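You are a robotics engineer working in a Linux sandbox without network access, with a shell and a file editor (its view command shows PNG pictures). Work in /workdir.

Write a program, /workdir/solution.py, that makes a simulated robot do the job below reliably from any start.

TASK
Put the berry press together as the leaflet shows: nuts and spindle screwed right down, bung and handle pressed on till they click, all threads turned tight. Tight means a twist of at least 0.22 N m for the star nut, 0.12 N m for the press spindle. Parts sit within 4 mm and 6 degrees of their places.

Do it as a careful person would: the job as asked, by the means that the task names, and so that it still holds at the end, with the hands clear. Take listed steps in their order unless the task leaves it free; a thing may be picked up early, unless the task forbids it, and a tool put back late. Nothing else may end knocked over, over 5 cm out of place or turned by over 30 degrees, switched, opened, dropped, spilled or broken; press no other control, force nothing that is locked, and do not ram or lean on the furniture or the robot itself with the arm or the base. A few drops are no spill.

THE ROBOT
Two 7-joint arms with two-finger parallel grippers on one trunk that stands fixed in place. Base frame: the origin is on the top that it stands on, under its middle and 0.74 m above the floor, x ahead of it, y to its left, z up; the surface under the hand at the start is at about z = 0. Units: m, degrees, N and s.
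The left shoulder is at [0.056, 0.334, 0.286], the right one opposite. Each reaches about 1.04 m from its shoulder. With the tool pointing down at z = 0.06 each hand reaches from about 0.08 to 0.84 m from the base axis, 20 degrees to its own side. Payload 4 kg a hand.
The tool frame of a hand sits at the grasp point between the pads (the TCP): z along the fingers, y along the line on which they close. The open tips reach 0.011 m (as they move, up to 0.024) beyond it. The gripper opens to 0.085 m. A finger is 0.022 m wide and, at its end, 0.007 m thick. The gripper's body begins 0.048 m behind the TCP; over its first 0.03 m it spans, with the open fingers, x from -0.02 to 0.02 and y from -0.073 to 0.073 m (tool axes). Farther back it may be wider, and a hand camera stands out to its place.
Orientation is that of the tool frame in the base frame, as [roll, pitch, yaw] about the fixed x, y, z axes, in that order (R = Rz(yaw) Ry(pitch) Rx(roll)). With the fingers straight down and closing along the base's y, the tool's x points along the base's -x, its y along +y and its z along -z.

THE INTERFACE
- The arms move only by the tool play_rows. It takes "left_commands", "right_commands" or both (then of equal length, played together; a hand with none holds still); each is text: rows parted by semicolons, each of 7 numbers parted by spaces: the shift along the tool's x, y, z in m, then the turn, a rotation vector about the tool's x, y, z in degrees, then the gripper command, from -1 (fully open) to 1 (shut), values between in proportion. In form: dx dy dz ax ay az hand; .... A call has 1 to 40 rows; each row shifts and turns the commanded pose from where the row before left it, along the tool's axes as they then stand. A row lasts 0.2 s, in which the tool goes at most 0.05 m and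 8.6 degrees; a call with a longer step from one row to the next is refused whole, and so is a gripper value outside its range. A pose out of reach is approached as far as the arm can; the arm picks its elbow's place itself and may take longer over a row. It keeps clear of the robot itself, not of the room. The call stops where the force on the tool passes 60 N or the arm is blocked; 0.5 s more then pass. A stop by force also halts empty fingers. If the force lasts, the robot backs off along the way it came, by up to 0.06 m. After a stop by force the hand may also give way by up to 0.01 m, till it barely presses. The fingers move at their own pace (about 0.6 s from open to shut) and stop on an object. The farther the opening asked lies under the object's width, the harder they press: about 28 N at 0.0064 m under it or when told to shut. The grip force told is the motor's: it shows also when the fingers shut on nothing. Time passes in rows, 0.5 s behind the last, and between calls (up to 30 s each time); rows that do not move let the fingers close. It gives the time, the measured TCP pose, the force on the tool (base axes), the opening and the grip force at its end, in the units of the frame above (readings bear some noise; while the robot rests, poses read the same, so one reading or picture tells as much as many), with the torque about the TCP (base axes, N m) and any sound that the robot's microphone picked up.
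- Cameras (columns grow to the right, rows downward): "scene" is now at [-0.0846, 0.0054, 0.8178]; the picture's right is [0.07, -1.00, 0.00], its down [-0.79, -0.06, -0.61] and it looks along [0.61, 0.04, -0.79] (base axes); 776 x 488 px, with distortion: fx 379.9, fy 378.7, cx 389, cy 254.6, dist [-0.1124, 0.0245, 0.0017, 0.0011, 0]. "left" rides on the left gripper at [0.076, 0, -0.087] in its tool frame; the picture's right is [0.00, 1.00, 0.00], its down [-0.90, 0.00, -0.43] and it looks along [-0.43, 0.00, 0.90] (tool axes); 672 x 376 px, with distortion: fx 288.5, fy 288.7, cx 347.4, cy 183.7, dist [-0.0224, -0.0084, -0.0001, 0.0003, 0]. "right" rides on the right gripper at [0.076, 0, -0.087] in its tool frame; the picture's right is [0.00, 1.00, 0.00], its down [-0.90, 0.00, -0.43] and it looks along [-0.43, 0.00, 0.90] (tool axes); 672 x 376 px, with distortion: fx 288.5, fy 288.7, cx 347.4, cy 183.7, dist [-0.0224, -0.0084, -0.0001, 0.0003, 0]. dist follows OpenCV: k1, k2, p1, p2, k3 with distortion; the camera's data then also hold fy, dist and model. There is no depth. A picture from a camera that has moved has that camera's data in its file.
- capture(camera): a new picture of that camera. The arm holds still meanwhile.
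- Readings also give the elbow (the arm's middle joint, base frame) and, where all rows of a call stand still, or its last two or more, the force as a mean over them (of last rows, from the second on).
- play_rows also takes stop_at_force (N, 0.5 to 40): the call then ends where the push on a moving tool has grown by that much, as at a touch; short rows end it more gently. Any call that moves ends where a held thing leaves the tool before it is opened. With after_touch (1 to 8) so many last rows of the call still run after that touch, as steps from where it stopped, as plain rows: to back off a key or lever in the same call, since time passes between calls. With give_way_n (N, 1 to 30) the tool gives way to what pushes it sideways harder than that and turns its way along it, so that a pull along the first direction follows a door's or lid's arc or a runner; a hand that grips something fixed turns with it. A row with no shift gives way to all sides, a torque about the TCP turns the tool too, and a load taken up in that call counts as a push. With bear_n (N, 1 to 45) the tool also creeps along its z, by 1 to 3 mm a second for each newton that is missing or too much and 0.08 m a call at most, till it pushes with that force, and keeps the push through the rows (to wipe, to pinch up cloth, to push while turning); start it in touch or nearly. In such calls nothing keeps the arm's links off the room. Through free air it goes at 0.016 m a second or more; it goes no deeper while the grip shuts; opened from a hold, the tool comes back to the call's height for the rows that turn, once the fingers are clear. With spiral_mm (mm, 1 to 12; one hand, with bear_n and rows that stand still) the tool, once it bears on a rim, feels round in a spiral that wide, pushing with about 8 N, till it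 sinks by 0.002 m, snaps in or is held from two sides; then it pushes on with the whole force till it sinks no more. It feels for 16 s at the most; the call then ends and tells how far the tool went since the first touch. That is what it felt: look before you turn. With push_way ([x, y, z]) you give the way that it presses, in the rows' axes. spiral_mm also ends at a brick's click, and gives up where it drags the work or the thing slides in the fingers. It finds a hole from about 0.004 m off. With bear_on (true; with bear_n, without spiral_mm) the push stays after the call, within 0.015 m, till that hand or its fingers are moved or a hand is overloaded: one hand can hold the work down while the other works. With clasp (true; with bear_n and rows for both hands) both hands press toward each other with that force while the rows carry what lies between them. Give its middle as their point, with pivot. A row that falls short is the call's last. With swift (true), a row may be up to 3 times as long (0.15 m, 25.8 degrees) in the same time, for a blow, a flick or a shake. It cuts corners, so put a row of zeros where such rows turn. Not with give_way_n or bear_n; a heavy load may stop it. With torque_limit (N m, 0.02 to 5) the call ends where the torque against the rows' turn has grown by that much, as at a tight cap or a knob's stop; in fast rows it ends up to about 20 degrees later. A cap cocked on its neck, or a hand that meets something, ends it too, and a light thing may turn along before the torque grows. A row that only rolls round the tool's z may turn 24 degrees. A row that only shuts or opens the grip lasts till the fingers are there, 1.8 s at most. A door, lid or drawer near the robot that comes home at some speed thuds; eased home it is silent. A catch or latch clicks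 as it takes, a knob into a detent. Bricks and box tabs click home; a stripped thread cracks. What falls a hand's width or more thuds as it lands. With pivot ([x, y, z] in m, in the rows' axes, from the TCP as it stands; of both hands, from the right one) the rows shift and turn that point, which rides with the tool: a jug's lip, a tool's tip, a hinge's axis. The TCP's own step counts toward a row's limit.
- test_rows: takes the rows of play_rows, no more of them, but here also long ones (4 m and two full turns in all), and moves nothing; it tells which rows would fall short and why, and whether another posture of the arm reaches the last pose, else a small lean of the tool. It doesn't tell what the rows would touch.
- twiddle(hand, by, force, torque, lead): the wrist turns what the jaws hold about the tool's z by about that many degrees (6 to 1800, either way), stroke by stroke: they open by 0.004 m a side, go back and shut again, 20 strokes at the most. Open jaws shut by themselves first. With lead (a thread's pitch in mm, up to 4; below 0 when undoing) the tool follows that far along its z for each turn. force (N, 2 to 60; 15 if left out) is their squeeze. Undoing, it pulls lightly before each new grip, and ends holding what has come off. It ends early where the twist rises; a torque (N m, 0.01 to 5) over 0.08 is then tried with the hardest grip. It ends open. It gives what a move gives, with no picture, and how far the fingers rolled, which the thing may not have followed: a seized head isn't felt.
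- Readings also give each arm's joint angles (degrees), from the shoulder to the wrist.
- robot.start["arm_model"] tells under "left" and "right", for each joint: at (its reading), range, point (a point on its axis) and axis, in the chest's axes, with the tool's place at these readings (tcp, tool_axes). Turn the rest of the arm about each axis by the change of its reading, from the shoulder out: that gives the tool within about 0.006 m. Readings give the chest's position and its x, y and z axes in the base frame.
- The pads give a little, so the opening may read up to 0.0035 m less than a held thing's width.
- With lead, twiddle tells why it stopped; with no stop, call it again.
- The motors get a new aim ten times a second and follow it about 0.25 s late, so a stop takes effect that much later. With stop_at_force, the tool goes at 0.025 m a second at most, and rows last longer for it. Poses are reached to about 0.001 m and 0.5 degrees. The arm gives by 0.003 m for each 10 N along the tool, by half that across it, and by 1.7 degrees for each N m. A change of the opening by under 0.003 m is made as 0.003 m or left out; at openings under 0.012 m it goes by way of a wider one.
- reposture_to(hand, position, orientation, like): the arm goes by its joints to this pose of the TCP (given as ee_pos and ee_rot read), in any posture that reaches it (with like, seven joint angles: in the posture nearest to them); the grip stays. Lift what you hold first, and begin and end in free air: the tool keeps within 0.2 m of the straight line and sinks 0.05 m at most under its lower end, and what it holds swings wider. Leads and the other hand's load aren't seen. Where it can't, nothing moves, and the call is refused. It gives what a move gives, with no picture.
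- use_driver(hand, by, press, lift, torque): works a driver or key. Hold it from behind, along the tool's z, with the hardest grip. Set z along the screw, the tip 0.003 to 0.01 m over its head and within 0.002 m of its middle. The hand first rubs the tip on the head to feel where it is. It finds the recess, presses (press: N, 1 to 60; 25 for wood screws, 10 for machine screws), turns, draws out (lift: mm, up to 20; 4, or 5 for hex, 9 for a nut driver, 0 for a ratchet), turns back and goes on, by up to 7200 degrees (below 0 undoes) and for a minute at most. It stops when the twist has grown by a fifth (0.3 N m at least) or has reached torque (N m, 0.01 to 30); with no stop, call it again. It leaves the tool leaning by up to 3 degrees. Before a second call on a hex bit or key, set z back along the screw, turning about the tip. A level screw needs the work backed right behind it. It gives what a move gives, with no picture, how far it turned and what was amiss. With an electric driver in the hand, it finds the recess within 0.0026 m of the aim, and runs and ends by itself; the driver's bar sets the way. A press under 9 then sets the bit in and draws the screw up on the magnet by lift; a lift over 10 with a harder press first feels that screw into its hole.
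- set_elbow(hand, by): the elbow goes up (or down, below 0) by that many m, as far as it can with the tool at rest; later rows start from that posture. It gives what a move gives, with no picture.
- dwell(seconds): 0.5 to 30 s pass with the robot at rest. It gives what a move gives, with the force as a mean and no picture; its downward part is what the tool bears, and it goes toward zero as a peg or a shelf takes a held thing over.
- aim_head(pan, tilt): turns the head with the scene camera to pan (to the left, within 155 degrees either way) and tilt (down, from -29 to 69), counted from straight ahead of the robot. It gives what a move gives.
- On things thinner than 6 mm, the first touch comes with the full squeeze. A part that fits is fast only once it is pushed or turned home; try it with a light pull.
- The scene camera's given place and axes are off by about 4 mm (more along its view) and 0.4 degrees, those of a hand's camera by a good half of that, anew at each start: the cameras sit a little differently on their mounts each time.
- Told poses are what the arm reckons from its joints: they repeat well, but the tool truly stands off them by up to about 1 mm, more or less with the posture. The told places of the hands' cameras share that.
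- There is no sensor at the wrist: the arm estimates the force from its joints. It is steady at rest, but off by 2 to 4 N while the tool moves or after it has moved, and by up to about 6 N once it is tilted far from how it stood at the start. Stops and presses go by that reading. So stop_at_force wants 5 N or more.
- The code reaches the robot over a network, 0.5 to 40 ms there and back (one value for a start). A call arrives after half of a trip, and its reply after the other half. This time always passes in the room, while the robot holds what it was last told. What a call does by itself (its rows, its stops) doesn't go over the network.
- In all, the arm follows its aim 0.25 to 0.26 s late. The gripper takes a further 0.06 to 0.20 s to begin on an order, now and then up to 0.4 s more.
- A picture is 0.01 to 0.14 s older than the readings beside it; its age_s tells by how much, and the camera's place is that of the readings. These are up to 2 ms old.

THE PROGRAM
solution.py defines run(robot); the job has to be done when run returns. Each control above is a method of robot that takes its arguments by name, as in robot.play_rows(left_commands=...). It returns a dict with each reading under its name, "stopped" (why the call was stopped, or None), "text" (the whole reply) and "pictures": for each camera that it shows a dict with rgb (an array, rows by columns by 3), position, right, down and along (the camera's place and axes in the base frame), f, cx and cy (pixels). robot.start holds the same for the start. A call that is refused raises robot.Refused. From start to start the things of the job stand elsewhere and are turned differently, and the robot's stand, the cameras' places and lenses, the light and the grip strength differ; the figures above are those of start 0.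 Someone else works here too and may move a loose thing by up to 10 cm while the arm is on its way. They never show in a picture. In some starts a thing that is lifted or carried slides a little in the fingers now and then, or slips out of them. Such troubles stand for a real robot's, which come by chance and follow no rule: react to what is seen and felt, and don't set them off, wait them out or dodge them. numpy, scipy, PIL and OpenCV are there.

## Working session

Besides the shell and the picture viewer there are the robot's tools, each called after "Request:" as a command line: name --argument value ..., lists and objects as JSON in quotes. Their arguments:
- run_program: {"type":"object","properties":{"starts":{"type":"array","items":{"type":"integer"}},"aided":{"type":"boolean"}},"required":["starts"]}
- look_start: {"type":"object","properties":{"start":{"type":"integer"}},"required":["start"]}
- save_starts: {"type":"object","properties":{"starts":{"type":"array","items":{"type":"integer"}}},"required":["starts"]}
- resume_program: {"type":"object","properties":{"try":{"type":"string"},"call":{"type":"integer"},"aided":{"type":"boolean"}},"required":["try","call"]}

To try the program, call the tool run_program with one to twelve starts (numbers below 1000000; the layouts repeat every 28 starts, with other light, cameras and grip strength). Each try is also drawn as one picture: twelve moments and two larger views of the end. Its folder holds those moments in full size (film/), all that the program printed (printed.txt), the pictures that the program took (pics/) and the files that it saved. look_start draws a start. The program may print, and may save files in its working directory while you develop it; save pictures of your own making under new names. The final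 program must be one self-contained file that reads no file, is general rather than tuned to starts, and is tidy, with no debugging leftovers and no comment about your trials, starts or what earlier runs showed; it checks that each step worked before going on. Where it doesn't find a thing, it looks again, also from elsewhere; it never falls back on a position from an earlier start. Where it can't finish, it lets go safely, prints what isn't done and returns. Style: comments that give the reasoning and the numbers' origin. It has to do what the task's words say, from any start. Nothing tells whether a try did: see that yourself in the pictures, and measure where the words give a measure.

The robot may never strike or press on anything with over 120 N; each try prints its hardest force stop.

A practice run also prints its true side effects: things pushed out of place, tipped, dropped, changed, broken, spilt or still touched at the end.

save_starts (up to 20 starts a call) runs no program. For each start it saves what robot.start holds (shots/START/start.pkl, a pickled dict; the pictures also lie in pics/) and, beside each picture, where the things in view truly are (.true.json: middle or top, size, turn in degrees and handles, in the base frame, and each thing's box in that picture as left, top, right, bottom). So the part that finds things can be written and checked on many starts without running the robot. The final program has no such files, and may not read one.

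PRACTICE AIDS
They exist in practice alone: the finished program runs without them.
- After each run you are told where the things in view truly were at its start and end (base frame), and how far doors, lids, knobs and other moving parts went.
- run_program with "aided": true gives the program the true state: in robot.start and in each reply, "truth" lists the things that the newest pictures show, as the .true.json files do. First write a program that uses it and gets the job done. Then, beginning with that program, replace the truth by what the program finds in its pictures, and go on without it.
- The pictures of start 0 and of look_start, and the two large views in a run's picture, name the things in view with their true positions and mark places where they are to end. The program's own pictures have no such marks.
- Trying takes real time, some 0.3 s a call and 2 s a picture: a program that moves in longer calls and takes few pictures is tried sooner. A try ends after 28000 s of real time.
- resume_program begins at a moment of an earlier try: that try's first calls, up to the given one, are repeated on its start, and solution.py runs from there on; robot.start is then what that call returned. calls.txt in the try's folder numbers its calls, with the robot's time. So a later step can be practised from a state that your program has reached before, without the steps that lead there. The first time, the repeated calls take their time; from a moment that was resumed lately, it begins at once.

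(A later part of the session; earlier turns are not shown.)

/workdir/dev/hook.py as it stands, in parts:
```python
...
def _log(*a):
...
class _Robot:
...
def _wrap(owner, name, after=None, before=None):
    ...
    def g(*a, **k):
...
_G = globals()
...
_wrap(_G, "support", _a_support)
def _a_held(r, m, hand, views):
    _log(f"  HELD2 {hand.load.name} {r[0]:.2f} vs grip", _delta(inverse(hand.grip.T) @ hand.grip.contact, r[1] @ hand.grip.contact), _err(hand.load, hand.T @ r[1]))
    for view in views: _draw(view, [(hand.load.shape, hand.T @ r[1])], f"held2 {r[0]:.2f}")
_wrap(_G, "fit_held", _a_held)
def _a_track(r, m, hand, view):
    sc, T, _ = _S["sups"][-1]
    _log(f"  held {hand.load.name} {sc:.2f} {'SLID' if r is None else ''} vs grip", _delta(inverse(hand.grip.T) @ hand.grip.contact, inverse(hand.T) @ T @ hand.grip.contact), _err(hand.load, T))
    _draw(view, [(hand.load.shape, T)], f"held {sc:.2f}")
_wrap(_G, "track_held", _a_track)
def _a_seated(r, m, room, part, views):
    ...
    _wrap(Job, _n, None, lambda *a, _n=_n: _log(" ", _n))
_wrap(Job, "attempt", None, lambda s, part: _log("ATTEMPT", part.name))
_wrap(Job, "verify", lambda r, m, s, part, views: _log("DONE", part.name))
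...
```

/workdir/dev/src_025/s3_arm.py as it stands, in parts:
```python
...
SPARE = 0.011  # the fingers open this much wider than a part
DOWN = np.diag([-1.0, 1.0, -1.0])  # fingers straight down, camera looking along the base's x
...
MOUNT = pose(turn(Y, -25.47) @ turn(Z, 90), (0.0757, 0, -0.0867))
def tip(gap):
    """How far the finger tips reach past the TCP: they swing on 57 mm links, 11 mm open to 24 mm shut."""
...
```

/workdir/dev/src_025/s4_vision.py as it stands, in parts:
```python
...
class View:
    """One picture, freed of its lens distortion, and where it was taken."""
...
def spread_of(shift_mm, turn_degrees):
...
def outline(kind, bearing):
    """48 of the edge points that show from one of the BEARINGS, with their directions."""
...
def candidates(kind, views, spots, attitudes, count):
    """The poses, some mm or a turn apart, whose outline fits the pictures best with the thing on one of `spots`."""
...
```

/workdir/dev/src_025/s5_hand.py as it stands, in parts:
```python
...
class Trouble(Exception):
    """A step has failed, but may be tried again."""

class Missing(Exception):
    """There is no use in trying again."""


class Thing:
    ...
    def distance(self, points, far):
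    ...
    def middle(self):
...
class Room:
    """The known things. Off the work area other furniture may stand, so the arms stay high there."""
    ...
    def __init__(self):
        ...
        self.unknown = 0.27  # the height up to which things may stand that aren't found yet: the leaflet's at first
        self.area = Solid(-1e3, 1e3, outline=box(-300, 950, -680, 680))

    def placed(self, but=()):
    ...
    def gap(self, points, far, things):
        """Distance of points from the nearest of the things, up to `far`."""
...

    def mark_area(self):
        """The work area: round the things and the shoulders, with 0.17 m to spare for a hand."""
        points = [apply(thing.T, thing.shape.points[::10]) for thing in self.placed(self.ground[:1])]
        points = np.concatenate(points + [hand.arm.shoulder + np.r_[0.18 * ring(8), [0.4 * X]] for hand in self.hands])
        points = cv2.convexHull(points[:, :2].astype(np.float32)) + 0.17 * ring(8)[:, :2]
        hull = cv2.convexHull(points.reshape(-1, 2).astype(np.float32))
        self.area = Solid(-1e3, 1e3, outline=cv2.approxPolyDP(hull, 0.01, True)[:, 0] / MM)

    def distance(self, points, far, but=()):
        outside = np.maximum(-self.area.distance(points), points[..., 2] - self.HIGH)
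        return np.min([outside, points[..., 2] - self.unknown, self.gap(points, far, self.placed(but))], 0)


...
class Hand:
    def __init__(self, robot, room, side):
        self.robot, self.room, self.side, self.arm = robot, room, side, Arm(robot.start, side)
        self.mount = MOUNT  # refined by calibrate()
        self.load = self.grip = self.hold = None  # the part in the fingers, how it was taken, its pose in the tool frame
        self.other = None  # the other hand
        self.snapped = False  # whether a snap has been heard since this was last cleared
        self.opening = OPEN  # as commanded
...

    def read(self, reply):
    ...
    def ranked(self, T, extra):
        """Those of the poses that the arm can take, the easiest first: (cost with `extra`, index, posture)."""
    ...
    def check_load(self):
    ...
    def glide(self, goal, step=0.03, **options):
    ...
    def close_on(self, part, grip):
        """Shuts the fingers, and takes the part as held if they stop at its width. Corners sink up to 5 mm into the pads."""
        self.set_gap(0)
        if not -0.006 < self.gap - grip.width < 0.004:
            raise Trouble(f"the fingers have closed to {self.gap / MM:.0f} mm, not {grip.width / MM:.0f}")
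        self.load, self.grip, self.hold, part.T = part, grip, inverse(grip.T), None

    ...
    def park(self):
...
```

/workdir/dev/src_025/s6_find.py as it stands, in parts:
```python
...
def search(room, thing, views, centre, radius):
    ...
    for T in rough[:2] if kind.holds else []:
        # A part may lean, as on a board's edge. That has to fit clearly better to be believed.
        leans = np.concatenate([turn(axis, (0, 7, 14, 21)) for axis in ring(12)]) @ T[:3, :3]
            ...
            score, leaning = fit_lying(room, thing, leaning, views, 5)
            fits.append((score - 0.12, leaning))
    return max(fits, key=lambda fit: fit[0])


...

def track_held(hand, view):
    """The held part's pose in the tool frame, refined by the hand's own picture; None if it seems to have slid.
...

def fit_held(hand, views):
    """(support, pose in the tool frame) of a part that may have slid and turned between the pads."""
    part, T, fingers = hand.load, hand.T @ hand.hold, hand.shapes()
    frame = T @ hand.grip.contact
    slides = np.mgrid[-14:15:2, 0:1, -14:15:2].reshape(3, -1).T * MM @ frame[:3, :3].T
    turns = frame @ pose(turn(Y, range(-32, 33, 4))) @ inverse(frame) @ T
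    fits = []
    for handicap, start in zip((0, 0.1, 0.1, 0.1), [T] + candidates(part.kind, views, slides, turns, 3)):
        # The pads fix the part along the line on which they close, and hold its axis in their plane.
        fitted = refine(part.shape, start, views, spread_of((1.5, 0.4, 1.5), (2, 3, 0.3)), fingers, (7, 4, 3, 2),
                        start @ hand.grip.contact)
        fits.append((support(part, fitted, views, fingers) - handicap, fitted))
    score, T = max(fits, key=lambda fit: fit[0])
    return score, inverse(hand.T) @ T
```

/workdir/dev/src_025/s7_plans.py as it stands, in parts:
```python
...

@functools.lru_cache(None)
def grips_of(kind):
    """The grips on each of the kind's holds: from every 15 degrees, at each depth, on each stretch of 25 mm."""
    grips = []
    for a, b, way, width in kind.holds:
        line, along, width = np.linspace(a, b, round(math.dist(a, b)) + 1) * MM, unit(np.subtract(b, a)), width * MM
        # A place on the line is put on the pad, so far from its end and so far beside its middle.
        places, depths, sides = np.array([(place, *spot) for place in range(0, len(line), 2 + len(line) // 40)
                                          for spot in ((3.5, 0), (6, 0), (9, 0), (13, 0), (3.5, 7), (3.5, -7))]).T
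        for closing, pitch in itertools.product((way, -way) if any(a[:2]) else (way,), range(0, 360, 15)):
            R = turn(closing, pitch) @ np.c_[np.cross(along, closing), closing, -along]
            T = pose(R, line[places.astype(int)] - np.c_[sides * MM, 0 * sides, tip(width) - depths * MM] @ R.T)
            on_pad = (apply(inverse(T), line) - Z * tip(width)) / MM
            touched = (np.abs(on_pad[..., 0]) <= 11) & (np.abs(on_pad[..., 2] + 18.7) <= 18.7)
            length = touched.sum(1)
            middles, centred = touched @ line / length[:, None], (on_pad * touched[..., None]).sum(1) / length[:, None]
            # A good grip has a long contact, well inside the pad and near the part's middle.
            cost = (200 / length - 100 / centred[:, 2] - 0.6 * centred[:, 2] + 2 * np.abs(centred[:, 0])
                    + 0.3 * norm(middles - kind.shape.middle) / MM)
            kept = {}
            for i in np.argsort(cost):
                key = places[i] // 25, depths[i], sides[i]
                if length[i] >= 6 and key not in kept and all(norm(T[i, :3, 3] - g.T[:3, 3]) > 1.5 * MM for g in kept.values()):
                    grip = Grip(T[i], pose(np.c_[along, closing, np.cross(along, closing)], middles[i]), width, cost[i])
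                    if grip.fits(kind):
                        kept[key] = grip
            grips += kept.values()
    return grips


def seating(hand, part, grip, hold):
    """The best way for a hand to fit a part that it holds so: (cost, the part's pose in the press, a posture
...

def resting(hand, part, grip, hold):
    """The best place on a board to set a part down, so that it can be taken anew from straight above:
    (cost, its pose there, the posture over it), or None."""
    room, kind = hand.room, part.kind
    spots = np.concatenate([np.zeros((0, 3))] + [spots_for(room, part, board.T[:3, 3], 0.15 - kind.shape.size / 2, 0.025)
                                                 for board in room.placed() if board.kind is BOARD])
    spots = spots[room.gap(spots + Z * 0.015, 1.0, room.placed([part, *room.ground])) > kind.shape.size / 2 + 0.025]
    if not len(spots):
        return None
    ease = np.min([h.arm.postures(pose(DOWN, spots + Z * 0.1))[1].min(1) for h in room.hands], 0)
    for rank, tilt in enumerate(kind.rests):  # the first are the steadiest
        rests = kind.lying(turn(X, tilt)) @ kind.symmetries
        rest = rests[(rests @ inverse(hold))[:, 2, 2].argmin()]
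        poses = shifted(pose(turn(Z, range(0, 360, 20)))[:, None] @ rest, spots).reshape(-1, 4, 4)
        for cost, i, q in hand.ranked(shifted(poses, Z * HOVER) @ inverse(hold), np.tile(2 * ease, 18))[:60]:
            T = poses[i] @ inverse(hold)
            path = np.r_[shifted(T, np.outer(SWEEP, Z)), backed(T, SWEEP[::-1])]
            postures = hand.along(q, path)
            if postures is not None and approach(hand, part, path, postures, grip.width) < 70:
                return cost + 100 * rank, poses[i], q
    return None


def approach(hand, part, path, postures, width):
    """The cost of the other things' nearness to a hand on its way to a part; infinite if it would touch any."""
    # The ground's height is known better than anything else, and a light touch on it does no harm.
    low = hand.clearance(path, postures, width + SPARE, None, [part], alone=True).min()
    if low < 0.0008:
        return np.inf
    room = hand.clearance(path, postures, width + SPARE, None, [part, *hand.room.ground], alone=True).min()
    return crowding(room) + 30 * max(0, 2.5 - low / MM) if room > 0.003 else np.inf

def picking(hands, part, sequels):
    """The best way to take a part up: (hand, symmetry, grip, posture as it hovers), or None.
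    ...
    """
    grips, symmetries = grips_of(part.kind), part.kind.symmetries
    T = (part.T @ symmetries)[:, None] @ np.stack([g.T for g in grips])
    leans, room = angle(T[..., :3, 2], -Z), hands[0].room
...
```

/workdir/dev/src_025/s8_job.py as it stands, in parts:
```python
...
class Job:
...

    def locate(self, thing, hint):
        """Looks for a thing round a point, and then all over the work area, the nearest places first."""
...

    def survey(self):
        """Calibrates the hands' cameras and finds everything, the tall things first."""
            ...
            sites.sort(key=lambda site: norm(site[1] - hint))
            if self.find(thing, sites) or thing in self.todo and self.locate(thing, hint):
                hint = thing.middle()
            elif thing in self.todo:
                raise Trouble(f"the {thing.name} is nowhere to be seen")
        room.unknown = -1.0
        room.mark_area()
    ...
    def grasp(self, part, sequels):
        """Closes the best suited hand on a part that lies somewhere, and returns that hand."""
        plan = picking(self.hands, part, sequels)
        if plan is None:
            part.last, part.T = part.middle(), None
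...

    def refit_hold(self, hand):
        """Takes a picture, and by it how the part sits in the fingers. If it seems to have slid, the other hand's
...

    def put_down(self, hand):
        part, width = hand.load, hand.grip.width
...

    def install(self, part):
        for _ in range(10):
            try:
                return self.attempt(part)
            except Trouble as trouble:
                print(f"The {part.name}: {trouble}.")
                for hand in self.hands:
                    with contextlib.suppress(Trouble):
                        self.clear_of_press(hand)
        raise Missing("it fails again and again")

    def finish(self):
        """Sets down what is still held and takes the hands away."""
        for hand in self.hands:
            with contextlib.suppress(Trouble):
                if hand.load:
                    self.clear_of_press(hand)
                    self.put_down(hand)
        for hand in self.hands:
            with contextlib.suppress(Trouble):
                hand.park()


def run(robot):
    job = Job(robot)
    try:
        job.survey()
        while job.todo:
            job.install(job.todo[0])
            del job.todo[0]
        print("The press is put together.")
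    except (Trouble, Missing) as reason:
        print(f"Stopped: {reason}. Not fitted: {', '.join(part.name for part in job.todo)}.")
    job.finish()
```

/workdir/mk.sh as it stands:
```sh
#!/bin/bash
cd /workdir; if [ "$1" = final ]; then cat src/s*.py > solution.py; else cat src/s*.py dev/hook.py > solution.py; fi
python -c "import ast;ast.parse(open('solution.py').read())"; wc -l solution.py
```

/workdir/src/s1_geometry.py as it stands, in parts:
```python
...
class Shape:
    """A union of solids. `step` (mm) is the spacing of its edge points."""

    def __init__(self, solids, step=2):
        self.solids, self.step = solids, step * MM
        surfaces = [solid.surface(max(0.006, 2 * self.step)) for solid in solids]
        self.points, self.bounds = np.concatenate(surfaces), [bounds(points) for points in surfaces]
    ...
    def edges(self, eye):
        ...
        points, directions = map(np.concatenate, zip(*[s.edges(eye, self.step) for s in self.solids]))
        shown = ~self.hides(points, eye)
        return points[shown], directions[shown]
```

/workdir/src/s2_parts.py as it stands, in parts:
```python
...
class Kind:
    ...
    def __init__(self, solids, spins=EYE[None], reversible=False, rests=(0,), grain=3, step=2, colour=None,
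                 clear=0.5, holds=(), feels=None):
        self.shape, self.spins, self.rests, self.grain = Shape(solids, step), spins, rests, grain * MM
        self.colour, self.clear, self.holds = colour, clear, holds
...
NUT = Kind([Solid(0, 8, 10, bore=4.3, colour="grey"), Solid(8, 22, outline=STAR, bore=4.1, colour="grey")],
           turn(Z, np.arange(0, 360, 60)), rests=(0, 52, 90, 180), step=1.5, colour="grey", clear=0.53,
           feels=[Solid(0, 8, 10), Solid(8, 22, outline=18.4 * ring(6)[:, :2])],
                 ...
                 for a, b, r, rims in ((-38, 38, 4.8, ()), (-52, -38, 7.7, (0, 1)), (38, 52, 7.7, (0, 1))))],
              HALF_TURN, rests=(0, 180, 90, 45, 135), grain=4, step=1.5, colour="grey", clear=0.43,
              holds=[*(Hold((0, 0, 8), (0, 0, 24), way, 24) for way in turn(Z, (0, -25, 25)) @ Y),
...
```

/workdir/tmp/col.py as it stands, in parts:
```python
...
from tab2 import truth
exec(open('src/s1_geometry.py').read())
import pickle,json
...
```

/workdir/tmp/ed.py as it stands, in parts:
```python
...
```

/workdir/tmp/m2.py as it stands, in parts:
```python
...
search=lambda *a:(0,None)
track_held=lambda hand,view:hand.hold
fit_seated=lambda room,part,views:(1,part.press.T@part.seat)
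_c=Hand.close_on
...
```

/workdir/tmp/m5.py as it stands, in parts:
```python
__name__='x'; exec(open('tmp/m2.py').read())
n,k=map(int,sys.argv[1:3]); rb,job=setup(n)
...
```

View /workdir/tmp/a.png

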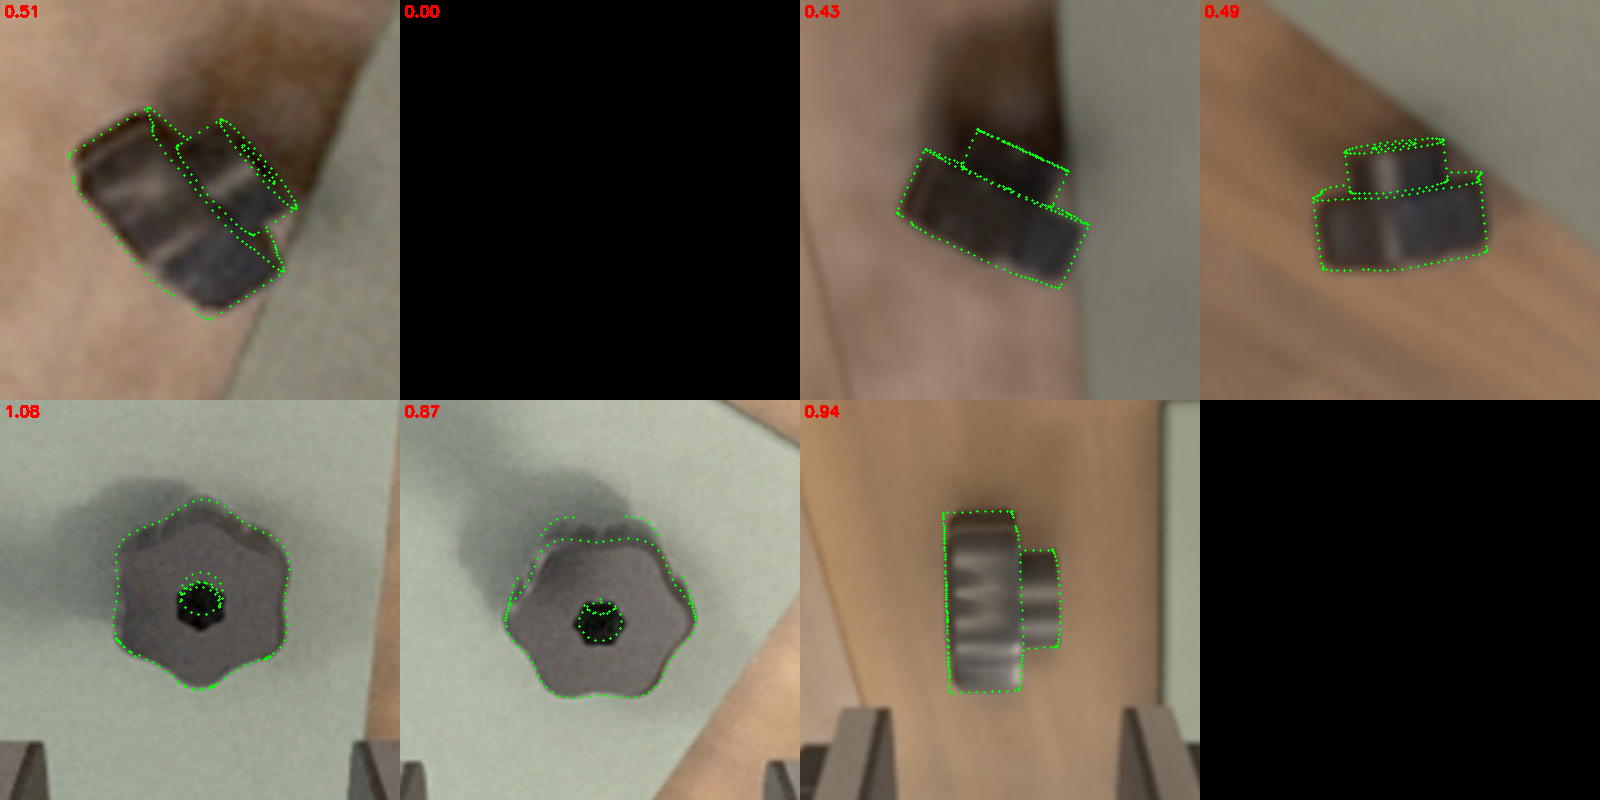

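```bash
cd /workdir && cat > tmp/replay.py <<'E'
# replays the survey of a recorded run with the old sources, and saves the sites' call numbers and the things' poses
import sys,pickle,glob,time
exec(''.join(open(f).read() for f in sorted(glob.glob('dev/src_025/s[1-9]*.py'))))
class End(Exception): pass
class Replay:
    class Refused(Exception): pass
    def __init__(s,run):
        s.rec=pickle.load(open(glob.glob(f'runs/{run}*')[0]+'/rec.pkl','rb')); s.i=0; s.start=s.fat(s.rec[0][2])
    def fat(s,r):
        r=dict(r)
        if r.get('pictures'): r['pictures']={k:{**p,'rgb':cv2.imdecode(p['rgb'],1)} for k,p in r['pictures'].items()}
        return r
    def __getattr__(s,name):
        def call(**k):
            s.i+=1; n,a,r=s.rec[s.i]
            if n!=name: raise End(f'{s.i} {n} {name}')
            if isinstance(r,str): raise s.Refused(r)
            return s.fat(r)
        return call
for run in sys.argv[1:]:
    rb=Replay(run); job=Job(rb); SITES=[]
    _i=View.__init__
    def init(v,*a): _i(v,*a); v.n=rb.i
    View.__init__=init
    _s=Job.site
    def site(j,c,r,n):
        x=_s(j,c,r,n); SITES.append(([v.n for v in x[0]],c,r))
        if len(SITES)>4: raise End('sites')
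        return x
    Job.site=site
    try: job.survey()
    except End as e: print(run,'ended',e)
    View.__init__=_i; Job.site=_s
    K={v:k for k,v in globals().items() if isinstance(v,Kind)}
    pickle.dump(dict(sites=SITES,things=[(t.name,K[t.kind],t.T) for t in job.room.ground[1:]+job.room.things],mounts=[h.mount for h in job.hands]),open(f'tmp/sv_{run}.pkl','wb'))
    print(run,SITES,flush=True)
E
export OMP_NUM_THREADS=1 OPENBLAS_NUM_THREADS=1; (python tmp/replay.py 024_start0 025_start1 025_start2 025_start24 > tmp/o1 2>&1 &  python tmp/replay.py 025_start6 025_start21 025_start26 > tmp/o2 2>&1; wait); cut -c1-150 tmp/o1 tmp/o2
```

```text
024_start0 ended 3 reposture_to dwell
024_start0 []
025_start1 [([22, 25, 29], array([ 0.75048991,  0.27496959, -0.00107705]), 0.3), ([35, 38, 41], array([ 0.33408297, -0.13947405, -0.00089218]), 0.3)]
025_start2 [([20, 23, 26], array([ 0.54179258,  0.32851607, -0.0012932 ]), 0.3), ([31, 34, 37], array([ 0.5411594 , -0.27597887, -0.00131781]), 0.3)]
025_start24 ended sites
025_start24 [([21, 24, 27], array([ 0.31771444, -0.12703004, -0.00107914]), 0.3), ([32, 35, 39], array([ 0.74978688,  0.27599628, -0.00111792]), 0.3),
025_start6 [([39, 42, 46], array([ 0.67629989,  0.20525194, -0.00145774]), 0.3), ([52, 55, 59], array([ 0.26049737, -0.21187938, -0.00134936]), 0.3)]
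025_start21 [([21, 24, 27], array([ 0.48284225,  0.38957734, -0.00143845]), 0.3), ([32, 35, 38], array([ 0.48370124, -0.21383222, -0.00134136]), 0.3)]
025_start26 [([45, 48, 52], array([ 0.31057786, -0.13620514, -0.00117031]), 0.3), ([57, 60, 64], array([ 0.73486899,  0.29439142, -0.00116245]), 0.3)]
```

```bash
cd /workdir && python - <<'E'
import sys; sys.path.insert(0,'/workdir/tmp')
from ed import *
sub('s1_geometry.py','''    """A union of solids. `step` (mm) is the spacing of its edge points."""

    def __init__(self, solids, step=2):
        self.solids, self.step = solids, step * MM
''','''    """A union of solids. `step` (mm) is the spacing of its edge points; if it is `dark`, the inner ones hardly show."""

    def __init__(self, solids, step=2, dark=False):
        self.solids, self.step, self.dark = solids, step * MM, dark
''')
sub('s1_geometry.py','''        shown = ~self.hides(points, eye)
        return points[shown], directions[shown]''','''        shown = ~self.hides(points, eye)
        if self.dark:  # only every third point is kept of those that have the thing itself behind them
            shown &= ~self.hides(points, 2 * points - eye) | (np.arange(len(points)) % 3 == 0)
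        return points[shown], directions[shown]''')
E
cat > tmp/t2.py <<'E'
exec(open('tmp/rv.py').read())
for run in sys.argv[1:]:
    R=Rec(run); d=pickle.load(open(f'tmp/sv_{run}.pkl','rb')); R.mount=dict(zip(('left','right'),d['mounts']))
    room=Room(); room.unknown=-1
    for n,k,T in d['things']: (room.ground if k=='BOARD' else room.things).append(Thing(n,globals()[k],T))
    sites=[([R.view(i) for i in ids],c,r) for ids,c,r in d['sites'][:2]]
    out=[]
    for dark in (0,1):
      outline.cache_clear(); s=''
      for kind,nm in ((NUT,'nut'),(HANDLE,'handle'),(SPINDLE,'spi')):
        kind.shape.dark=dark; tr=[]
        if run.endswith('24') and kind is NUT and dark==0:
            t=[t for t in room.things if t.kind is NUT][1]; t.T=search(room,t,[R.view(66),R.view(69)],np.array([.808,.109,0]),.02)[1]
        for t in [t for t in room.things if t.kind is kind and t.T is not None]:
            c=t.middle(); site=min(sites,key=lambda s:norm(s[1]-c)); sc,T=search(room,t,site[0],c,.02); tr.append(round(sc,2)); 
            if T is not None: t.T=T
        fs=max(search(room,Thing('x',kind),*site)[0] for site in sites)
        s+=f' {nm} {" ".join(map(str,tr))} false {fs:.2f} |'
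      print(run,dark,s,flush=True)
E
export OMP_NUM_THREADS=1 OPENBLAS_NUM_THREADS=1; (python tmp/t2.py 025_start1 025_start2 025_start24 > tmp/o1 2>&1 &  python tmp/t2.py 025_start6 025_start21 025_start26 > tmp/o2 2>&1; wait); cut -c1-150 tmp/o1 tmp/o2
```

```text
025_start1 0  nut 1.24 1.1 false 0.37 | handle 1.23 false 0.30 | spi 0.84 false 0.45 |
025_start1 1  nut 1.23 1.14 false 0.41 | handle 1.4 false 0.29 | spi 0.86 false 0.36 |
025_start2 0  nut 1.14 1.16 false 0.49 | handle 0.63 false 0.28 | spi 0.85 false 0.55 |
025_start2 1  nut 1.17 1.17 false 0.37 | handle 1.08 false 0.26 | spi 0.82 false 0.59 |
025_start24 0  nut 1.05 0.43 false 0.54 | handle  false 1.09 | spi  false 0.71 |
025_start24 1  nut 1.04 0.55 false 0.24 | handle  false 1.23 | spi  false 0.65 |
025_start6 0  nut 1.06 0.93 false 0.49 | handle 1.02 false 0.34 | spi 1.08 false 0.36 |
025_start6 1  nut 1.11 1.0 false 0.45 | handle 1.14 false 0.40 | spi 1.04 false 0.47 |
025_start21 0  nut 1.11 0.85 false 0.30 | handle 1.13 false 0.28 | spi 0.92 false 0.69 |
025_start21 1  nut 1.11 0.93 false 0.33 | handle 1.24 false 0.34 | spi 0.9 false 0.61 |
025_start26 0  nut 1.22 1.12 false 0.36 | handle 0.92 false 0.26 | spi 0.79 false 0.43 |
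025_start26 1  nut 1.24 1.2 false 0.38 | handle 1.09 false 0.33 | spi 0.77 false 0.39 |
```

```bash
cd /workdir && python - <<'E'
import sys; sys.path.insert(0,'/workdir/tmp')
from ed import *
sub('s2_parts.py','clear=0.5, holds=(), feels=None):\n        self.shape, self.spins, self.rests, self.grain = Shape(solids, step), spins','clear=0.5, holds=(), feels=None, dark=False):\n        self.shape, self.spins, self.rests, self.grain = Shape(solids, step, dark), spins')
sub('s2_parts.py','step=1.5, colour="grey", clear=0.53,','step=1.5, colour="grey", clear=0.47, dark=True,')
sub('s2_parts.py','step=1.5, colour="grey", clear=0.43,','step=1.5, colour="grey", clear=0.43, dark=True,')
sub('s6_find.py','''        # A part may lean, as on a board's edge. That has to fit clearly better to be believed.''','''        # A part may lean. That has to fit clearly better to be believed, all the more if nothing is there to lean on.''')
sub('s6_find.py','''            fits.append((score - 0.12, leaning))''','''            props = sum(other.distance(apply(leaning, kind.shape.points), 0.01).min() < 0.004 for other in room.placed([thing]))
            fits.append((score - (0.12 if props > 1 else 0.3), leaning))''')
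cut('s6_find.py','def track_held','','''def fit_held(hand, views):
    """(support, pose in the tool frame) of a part that may have slid and turned between the pads."""
    part, T, fingers = hand.load, hand.T @ hand.hold, hand.shapes() + hand.other.shapes()
    frame = T @ hand.grip.contact
    slides = np.mgrid[-14:15:2, 0:1, -14:15:2].reshape(3, -1).T * MM @ frame[:3, :3].T
    turns = frame @ pose(turn(Y, range(-40, 41, 4))) @ inverse(frame) @ T
    fits = []
    for handicap, start in zip((0, 0.1, 0.1, 0.1), [T] + candidates(part.kind, views, slides, turns, 3)):
        # The pads fix the part along the line on which they close, and hold its axis in their plane.
        fitted = refine(part.shape, start, views, spread_of((1.5, 0.4, 1.5), (2, 3, 0.3)), fingers, (7, 4, 3, 2),
                        start @ hand.grip.contact)
        fits.append((support(part, fitted, views, fingers) - handicap, fitted))
    score, T = max(fits, key=lambda fit: fit[0])
    return score, inverse(hand.T) @ T


def track_held(hand, view):
    """The held part's pose in the tool frame, refined by the hand's own picture; None if it seems to have slid.

    One picture tells little of the distance along its line of sight, so that is left as it is.
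    """
    part, T, contact = hand.load, hand.T @ hand.hold, (hand.hold @ hand.grip.contact)[:3, 3]
    frame = hand.T @ pose(swing(Z, (contact - MOUNT[:3, 3]) * (1, 0, 1)), contact)
    fitted = refine(part.shape, T, [view], spread_of((1.5, 0.4, 0.15), (0.7, 2, 0.7)), reaches=(7, 4, 3, 2), frame=frame)
    moved = inverse(frame) @ fitted @ inverse(T) @ frame
    unrivalled = support(part, fitted, [view]) > max(DOUBTFUL, 0.8 * fit_held(hand, [view])[0])
    return inverse(hand.T) @ fitted if unrivalled and norm(moved[:3, 3]) < 0.0015 and angle(moved[:3, 2], Z) < 4 else None
''')
# plans
cut('s7_plans.py','@functools.lru_cache(None)\ndef grips_of','def seating','''@functools.lru_cache(None)
def grips_of(kind, stretch=25):
    """The grips on each of the kind's holds: from every 15 degrees, at each depth, on each `stretch` (mm) of it."""
    grips = []
    for a, b, way, width, shaky in kind.holds:
        line, along, width = np.linspace(a, b, round(math.dist(a, b)) + 1) * MM, unit(np.subtract(b, a)), width * MM
        # A place on the line is put on the pad, so far from its end and so far beside its middle.
        places, depths, sides = np.array([(place, *spot) for place in range(0, len(line), 2 + len(line) // 40)
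                                          for spot in ((3.5, 0), (6, 0), (9, 0), (13, 0), (3.5, 7), (3.5, -7))]).T
        for closing, pitch in itertools.product((way, -way) if any(a[:2]) else (way,), range(0, 360, 15)):
            R = turn(closing, pitch) @ np.c_[np.cross(along, closing), closing, -along]
            T = pose(R, line[places.astype(int)] - np.c_[sides * MM, 0 * sides, tip(width) - depths * MM] @ R.T)
            on_pad = (apply(inverse(T), line) - Z * tip(width)) / MM
            touched = (np.abs(on_pad[..., 0]) <= 11) & (np.abs(on_pad[..., 2] + 18.7) <= 18.7)
            length = touched.sum(1)
            middles, centred = touched @ line / length[:, None], (on_pad * touched[..., None]).sum(1) / length[:, None]
            # A good grip has a long contact, well inside the pad and near the part's middle.
            cost = (200 / length - 100 / centred[:, 2] - 0.6 * centred[:, 2] + 2 * np.abs(centred[:, 0])
                    + 0.3 * norm(middles - kind.shape.middle) / MM + shaky)
            kept = {}
            for i in np.argsort(cost):
                key = places[i] // stretch, depths[i], sides[i]
                if length[i] >= 6 and key not in kept and all(norm(T[i, :3, 3] - g.T[:3, 3]) > 1.5 * MM for g in kept.values()):
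                    grip = Grip(T[i], pose(np.c_[along, closing, np.cross(along, closing)], middles[i]), width, cost[i])
                    if grip.fits(kind):
                        kept[key] = grip
            grips += kept.values()
    return grips


''')
cut('s7_plans.py','def resting','def approach','''def resting(hand, part, grip, hold):
    """The best free place to set a part down, so that it can be taken anew from straight above:
    (cost, its pose there, the posture over it), or None."""
    room, kind, radius = hand.room, part.kind, part.shape.size / 2
    spots = spots_for(room, part, part.press.T[:3, 3], 0.5, 0.025)
    rims = spots[:, None] + radius * ring(12)
    level = np.abs(room.gap(rims, 0.01, room.ground)).max(1) < 0.002  # not over a board's edge
    free = room.gap(spots + Z * 0.015, 1.0, room.placed([part, *room.ground])) - radius
    usable = level & (room.top.distance(rims).max(1) < 0) & (free > 0.01)
    if not usable.any():
        return None
    spots, free = spots[usable], free[usable]
    costs = 2 * np.min([h.arm.postures(pose(DOWN, spots + Z * 0.1))[1].min(1) for h in room.hands], 0) + crowding(free / 3)
    # The first rests are the steadiest. As a last resort the hand points straight down and the part finds its own.
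    rests = [kind.lying(turn(X, tilt)) @ kind.symmetries for tilt in kind.rests]
    rests = [rest[(rest @ inverse(hold))[:, 2, 2].argmin()] for rest in rests]
    loose = kind.lying(DOWN @ hold[:3, :3])
    rests.append(shifted(loose, Z * max(0, tip(grip.width) + 0.003 - (loose @ inverse(hold))[2, 3])))
    for rank, rest in enumerate(rests):
        poses = shifted(pose(turn(Z, range(0, 360, 20)))[:, None] @ rest, spots).reshape(-1, 4, 4)
        for cost, i, q in hand.ranked(shifted(poses, Z * HOVER) @ inverse(hold), np.tile(costs, 18))[:60]:
            T = poses[i] @ inverse(hold)
            path = np.r_[shifted(T, np.outer(SWEEP, Z)), backed(T, SWEEP[::-1])]
            postures = hand.along(q, path)
            if postures is not None and approach(hand, part, path, postures, grip.width) < 70:
                return cost + 100 * rank, poses[i], q
    return None


''')
sub('s7_plans.py','def picking(hands, part, sequels):','def picking(hands, part, grips, sequels):')
sub('s7_plans.py','    grips, symmetries = grips_of(part.kind), part.kind.symmetries\n','    symmetries = part.kind.symmetries\n')
# room
cut('s5_hand.py','    def mark_area','    def distance(self, points, far, but','''    def mark_area(self):
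        """Between the things there surely is table. The work area takes in the shoulders too, and 0.17 m for a hand."""
        def hull(points):
            outline = cv2.convexHull(points[..., :2].reshape(-1, 2).astype(np.float32))
            return Solid(-1e3, 1e3, outline=cv2.approxPolyDP(outline, 0.01, True)[:, 0] / MM)

        self.top = hull(np.concatenate([apply(thing.T, thing.shape.points[::10]) for thing in self.placed(self.ground[:1])]))
        points = [self.top.corners] + [hand.arm.shoulder + np.r_[0.18 * ring(8), [0.4 * X]] for hand in self.hands]
        self.area = hull(np.concatenate(points)[:, None] + 0.17 * ring(8))

''')
sub('s5_hand.py','        self.area = Solid(-1e3, 1e3, outline=box(-300, 950, -680, 680))','        self.top = self.area = Solid(-1e3, 1e3, outline=box(-300, 950, -680, 680))')
sub('s5_hand.py','''        self.snapped = False  # whether''','''        self.unsure = False  # whether a failure has cast doubt on the hold
        self.snapped = False  # whether''')
sub('s5_hand.py','''        """Shuts the fingers, and takes the part as held if they stop at its width. Corners sink up to 5 mm into the pads."""''','''        """Shuts the fingers, and takes the part as held if they stop at its width; a nut's goes by 5 mm with its turn."""''')
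sub('s5_hand.py','if not -0.006 < self.gap - grip.width < 0.004:','if abs(self.gap - grip.width) > (0.006 if part.kind is NUT else 0.004):')
sub('s5_hand.py','        self.load, self.grip, self.hold, part.T = part, grip, inverse(grip.T), None','        self.load, self.grip, self.hold, self.unsure, part.T = part, grip, inverse(grip.T), False, None')
sub('s5_hand.py','# refined by calibrate()','# refined in the survey')
# job
cut('s8_job.py','    def locate','    def survey','''    def locate(self, thing, hint, places=40):
        """Looks for a thing round a point, and then at more places all over the work area, the nearest first."""
        hint = np.array([hint[0], hint[1], 0.02])
        grid = hint + np.mgrid[-5:6, -5:6, 0:1].reshape(3, -1).T * 0.16
        grid = grid[(self.room.area.distance(grid) < -0.08) & (norm(grid) > 0.22) & (grid[:, 0] > 0.1)]  # not on the trunk
        for centre in [hint] + sorted(grid[norm(grid - hint) > 0.01], key=lambda centre: norm(centre - hint))[:places]:
            site = self.site(centre, 0.15 + thing.shape.size / 4, 3 if centre is hint else 2)
            if thing in self.todo and site[0] and norm((self.press.T @ thing.seat)[:2, 3] - centre[:2]) < 0.12:
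                score, thing.T = fit_seated(self.room, thing, site[0])
                if score > FOUND:
                    return True
            if self.find(thing, [site]):
                return True
        return False

''')
sub('s8_job.py','''            if self.find(thing, sites) or thing in self.todo and self.locate(thing, hint):
                hint = thing.middle()
            elif thing in self.todo:
                raise Trouble(f"the {thing.name} is nowhere to be seen")
''','''            # A part that doesn't show now may be hidden by another, and is sought further when its turn comes.
            if self.find(thing, sites) or thing in self.todo and self.locate(thing, hint, 4):
                hint = thing.middle()
            thing.last = hint
''')
sub('s8_job.py','''        plan = picking(self.hands, part, sequels)
''','''        plan = (picking(self.hands, part, grips_of(part.kind), sequels)
                or picking(self.hands, part, grips_of(part.kind, 5), sequels))
''')
cut('s8_job.py','    def refit_hold','    def put_down','''    def refit_hold(self, hand, side=None):
        """Takes a picture, and by it how the part sits in the fingers. If that is in doubt, the other hand's camera
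        has a look from the `side` too; if the part has slid, what was planned for the old hold is given up."""
        part, before, view = hand.load, hand.hold, hand.picture()
        hold = None if side or hand.unsure else track_held(hand, view)
        if hold is None:
            middle = apply(hand.T @ before, part.shape.middle)[0]
            second = side or hand.other.look(middle, 0.15 + 0.4 * part.shape.size, [view], hand.T[:3, 2], 80)
            score, hold = fit_held(hand, [view, second] if second else [view])
            if not side:
                hand.get_room()
            hand.check_load()
            hold = hold if score > DOUBTFUL else before
        hand.hold, hand.unsure = hold, False
        if angle(hold[:3, 2], before[:3, 2]) > 4 or norm(((hold - before) @ hand.grip.contact)[:3, 3]) > 0.003:
            raise Slid("it has slid in the fingers")
        return view

    def pass_over(self, giver, plan):
        _, meeting, posture, symmetry, grip, q = plan
        taker, part, width = giver.other, giver.load, giver.grip.width
        giver.get_room()
        giver.travel(meeting, posture)
        self.refit_hold(giver)
        taker.set_gap(grip.width + SPARE)
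        taker.travel(backed(giver.T @ giver.hold @ symmetry @ grip.T, HOVER), q)
        side = taker.picture()
        self.refit_hold(giver, side)
        # Each arm is off by up to 1 mm, so the taker goes by its own camera.
        T = refine(part.shape, giver.T @ giver.hold @ symmetry, [side], spread_of(1.2, 1), giver.shapes())
        if leeway(giver.T, width, giver.T @ giver.hold @ symmetry @ grip.T, grip.width) < 0.001:
            raise Slid("it has slid in the fingers")
        self.reach_in(taker, part, grip, T)
        giver.let_go(width)
        giver.glide(backed(giver.aim, HOVER), 0.01)
        taker.get_room()

''')
sub('s5_hand.py','class Missing(Exception):','''class Slid(Trouble):
    """A part sits otherwise in the fingers than was planned for."""


class Missing(Exception):''')
cut('s8_job.py','    def install','def run','''    def install(self, part):
        """Tries a step until it works. To plan anew for a slid part costs little, so that counts as a third of a try."""
        tries = 0
        while tries < 12:
            try:
                return self.attempt(part)
            except Trouble as trouble:
                print(f"The {part.name}: {trouble}.")
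                tries += 1 / 3 if isinstance(trouble, Slid) else 1
                for hand in self.hands:
                    hand.unsure = not isinstance(trouble, Slid)
                    with contextlib.suppress(Trouble):
                        self.clear_of_press(hand)
        raise Missing("it fails again and again")

    def finish(self):
        """Sets down what is still held, if need be right where the hand is, and takes the hands away."""
        for hand in self.hands * 3:
            with contextlib.suppress(Trouble):
                if hand.load:
                    self.clear_of_press(hand)
                    self.put_down(hand)
        for hand in self.hands:
            with contextlib.suppress(Trouble):
                if hand.load:
                    start = hand.aim
                    hand.glide(shifted(start, -start[2, 3] * Z), 0.004, stop_at_force=TOUCH)
                    hand.let_go(hand.gap)
                    hand.glide(start, 0.01)
        for hand in self.hands * 2:  # one may be in the other's way at first
            with contextlib.suppress(Trouble):
                hand.park()


''')
cut('s8_job.py','    except (Trouble, Missing) as reason:','','''    except (Trouble, Missing) as reason:
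        print(f"Stopped: {reason}. Not fitted: {', '.join(part.name for part in job.todo)}.")
    finally:
        job.finish()
''')
# hook
sub('dev/hook.py','''def _a_held(r, m, hand, views):
''','''def _a_held(r, m, hand, views):
    _S["rival"] = r[0]
    if len(views) < 2: return
''')
sub('dev/hook.py','''    sc, T, _ = _S["sups"][-1]
    _log(f"  held {hand.load.name} {sc:.2f} ''','''    sc, T, _ = _S["sups"][0]
    _log(f"  held {hand.load.name} {sc:.2f}/{_S['rival']:.2f} ''')
sub('dev/hook.py','_wrap(_G, "track_held", _a_track)','_wrap(_G, "track_held", _a_track, lambda *a: _S.update(sups=[]))')
sub('dev/hook.py','_wrap(Job, "attempt", None, lambda s, part: _log("ATTEMPT", part.name))','''_STATES = {}
def _b_attempt(s, part):
    _log("ATTEMPT", part.name)
    K = {v: k for k, v in _G.items() if isinstance(v, Kind)}
    _STATES[_S["n"]] = dict(things=[(t.name, K[t.kind], t.T, getattr(t, "last", None)) for t in s.room.ground[1:] + s.room.things], todo=len(s.todo),
        mounts=[h.mount for h in s.hands], loads=[h.load and (h.grip.T, h.grip.contact, h.grip.width, h.hold) for h in s.hands])
    _pickle.dump(_STATES, open("states.pkl", "wb"))
_wrap(Job, "attempt", None, _b_attempt)''')
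sub('tmp/m2.py','track_held=lambda hand,view:hand.hold','track_held=lambda hand,view:hand.hold\nfit_held=lambda hand,views:(1,hand.hold)')
E
./mk.sh; export OMP_NUM_THREADS=1 OPENBLAS_NUM_THREADS=1; (python tmp/m2.py 24 15 > tmp/o1 2>&1 &  python tmp/m2.py 21 26 > tmp/o2 2>&1; wait); cut -c1-400 tmp/o1 tmp/o2
```

```text
1960 solution.py
   LIMIT right [  29.74   57.82  -37.91   30.24   31.6    97.12 -168.91]
   LIMIT right [  29.21   58.31  -41.08   30.16   34.34   97.59 -169.66]
   LIMIT right [  28.63   58.81  -44.16   30.38   36.99   97.84 -170.46]
   LIMIT right [  27.64   59.42  -47.25   32.02   39.56   96.98 -171.73]
   LIMIT right [  26.72   60.08  -50.05   33.55   41.94   96.21 -172.94]
   LIMIT right [  26.37   60.57  -52.48   33.5    44.07   96.72 -173.51]
   LIMIT right [  33.96   61.34  -51.67   12.05   47.43  110.83 -165.05]
24 sim 1047 cpu 56 bun:l36@45,PUT,l12@4,r16@55,c43(20s) dra:l22@0,c23 bas:l10@0,c34 ram:l24@0,c38 sle:l19@15,c92 sle:l19@0,c62 yok:l30@0,c40 sta:l37@52,c139 sta:l32@15,PUT,l32@0,c45 spi:l12@7,r29@16,c149 han:l24@15,PUT,l24@0,c65
15 sim 922 cpu 48 bun:! no hand can g,FAILED(14s) dra:l22@0,c22 bas:l10@0,c21 ram:l24@0,c36 sle:l19@0,c65 sle:l19@0,c64 yok:l30@0,c23 sta:l32@15,PUT,l32@0,c34 sta:l32@15,PUT,l32@0,c36 spi:l12@8,r29@9,c59 han:l16@20,PUT,l24@0,c52
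21 sim 974 cpu 47 bun:l12@3,r16@37,c35 dra:r22@0,c31 bas:r10@10,c23 ram:l24@1,c64 sle:l19@0,c64 sle:l19@0,c77 yok:l30@0,c35 sta:l22@0,r37@86,c54 sta:l32@0,c50 spi:l12@11,r29@33,c37 han:l24@0,c61
26 sim 1016 cpu 37 bun:l12@24,r16@65,c45 dra:r22@0,c34 bas:l10@0,c21 ram:l24@0,c34 sle:l19@0,c62 sle:l19@0,c64 yok:l30@0,c29 sta:l32@15,PUT,l32@0,c50 sta:l32@0,c54 spi:l12@7,r29@37,c41 han:l16@31,r24@17,c89
```

```bash
cd /workdir && cat > tmp/t3.py <<'E'
exec(open('tmp/v0.py').read())
for f in sorted(glob.glob('tmp/sv_025*.pkl')):
    d=pickle.load(open(f,'rb')); th=d['things']; n=int(f.split('start')[1][:-4])
    b=[t for t in truth(n) if 'fittings board' in t['name']][0]; B=inverse(pose(turn(Z,b['yaw']),[*b['centre'][:2],0]))
    print(n,b['yaw'],[(k[:4],(apply(B@T,globals()[k].shape.middle)[0,:2]*1e3).round().tolist()) for nm,k,T in th if k in('TALL_HOLDER','LOW_HOLDER','SLEEVE','BUNG','SPINDLE') and T is not None])
E
python tmp/t3.py
```

```text
1 45.0 [('SLEE', [-110.0, 100.0]), ('SLEE', [-40.0, 100.0]), ('TALL', [40.0, 100.0]), ('LOW_', [40.0, -101.0]), ('SPIN', [100.0, 100.0]), ('BUNG', [16.0, -125.0])]
2 87.0 [('SLEE', [-40.0, 100.0]), ('SLEE', [-110.0, 100.0]), ('TALL', [40.0, 100.0]), ('LOW_', [40.0, -100.0]), ('SPIN', [97.0, 141.0]), ('BUNG', [66.0, -70.0])]
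21 84.0 [('SLEE', [-39.0, 101.0]), ('SLEE', [-109.0, 101.0]), ('TALL', [41.0, 100.0]), ('LOW_', [40.0, -100.0]), ('SPIN', [21.0, 120.0]), ('BUNG', [64.0, -87.0])]Traceback (most recent call last):
  File "/workdir/tmp/t3.py", line 4, in <module>
    b=[t for t in truth(n) if 'fittings board' in t['name']][0]; B=inverse(pose(turn(Z,b['yaw']),[*b['centre'][:2],0]))
      ~~~~~~~~~~~~~~~~~~~~~~~~~~~~~~~~~~~~~~~~~~~~~~~~~~~~~~^^^
IndexError: list index out of range
```

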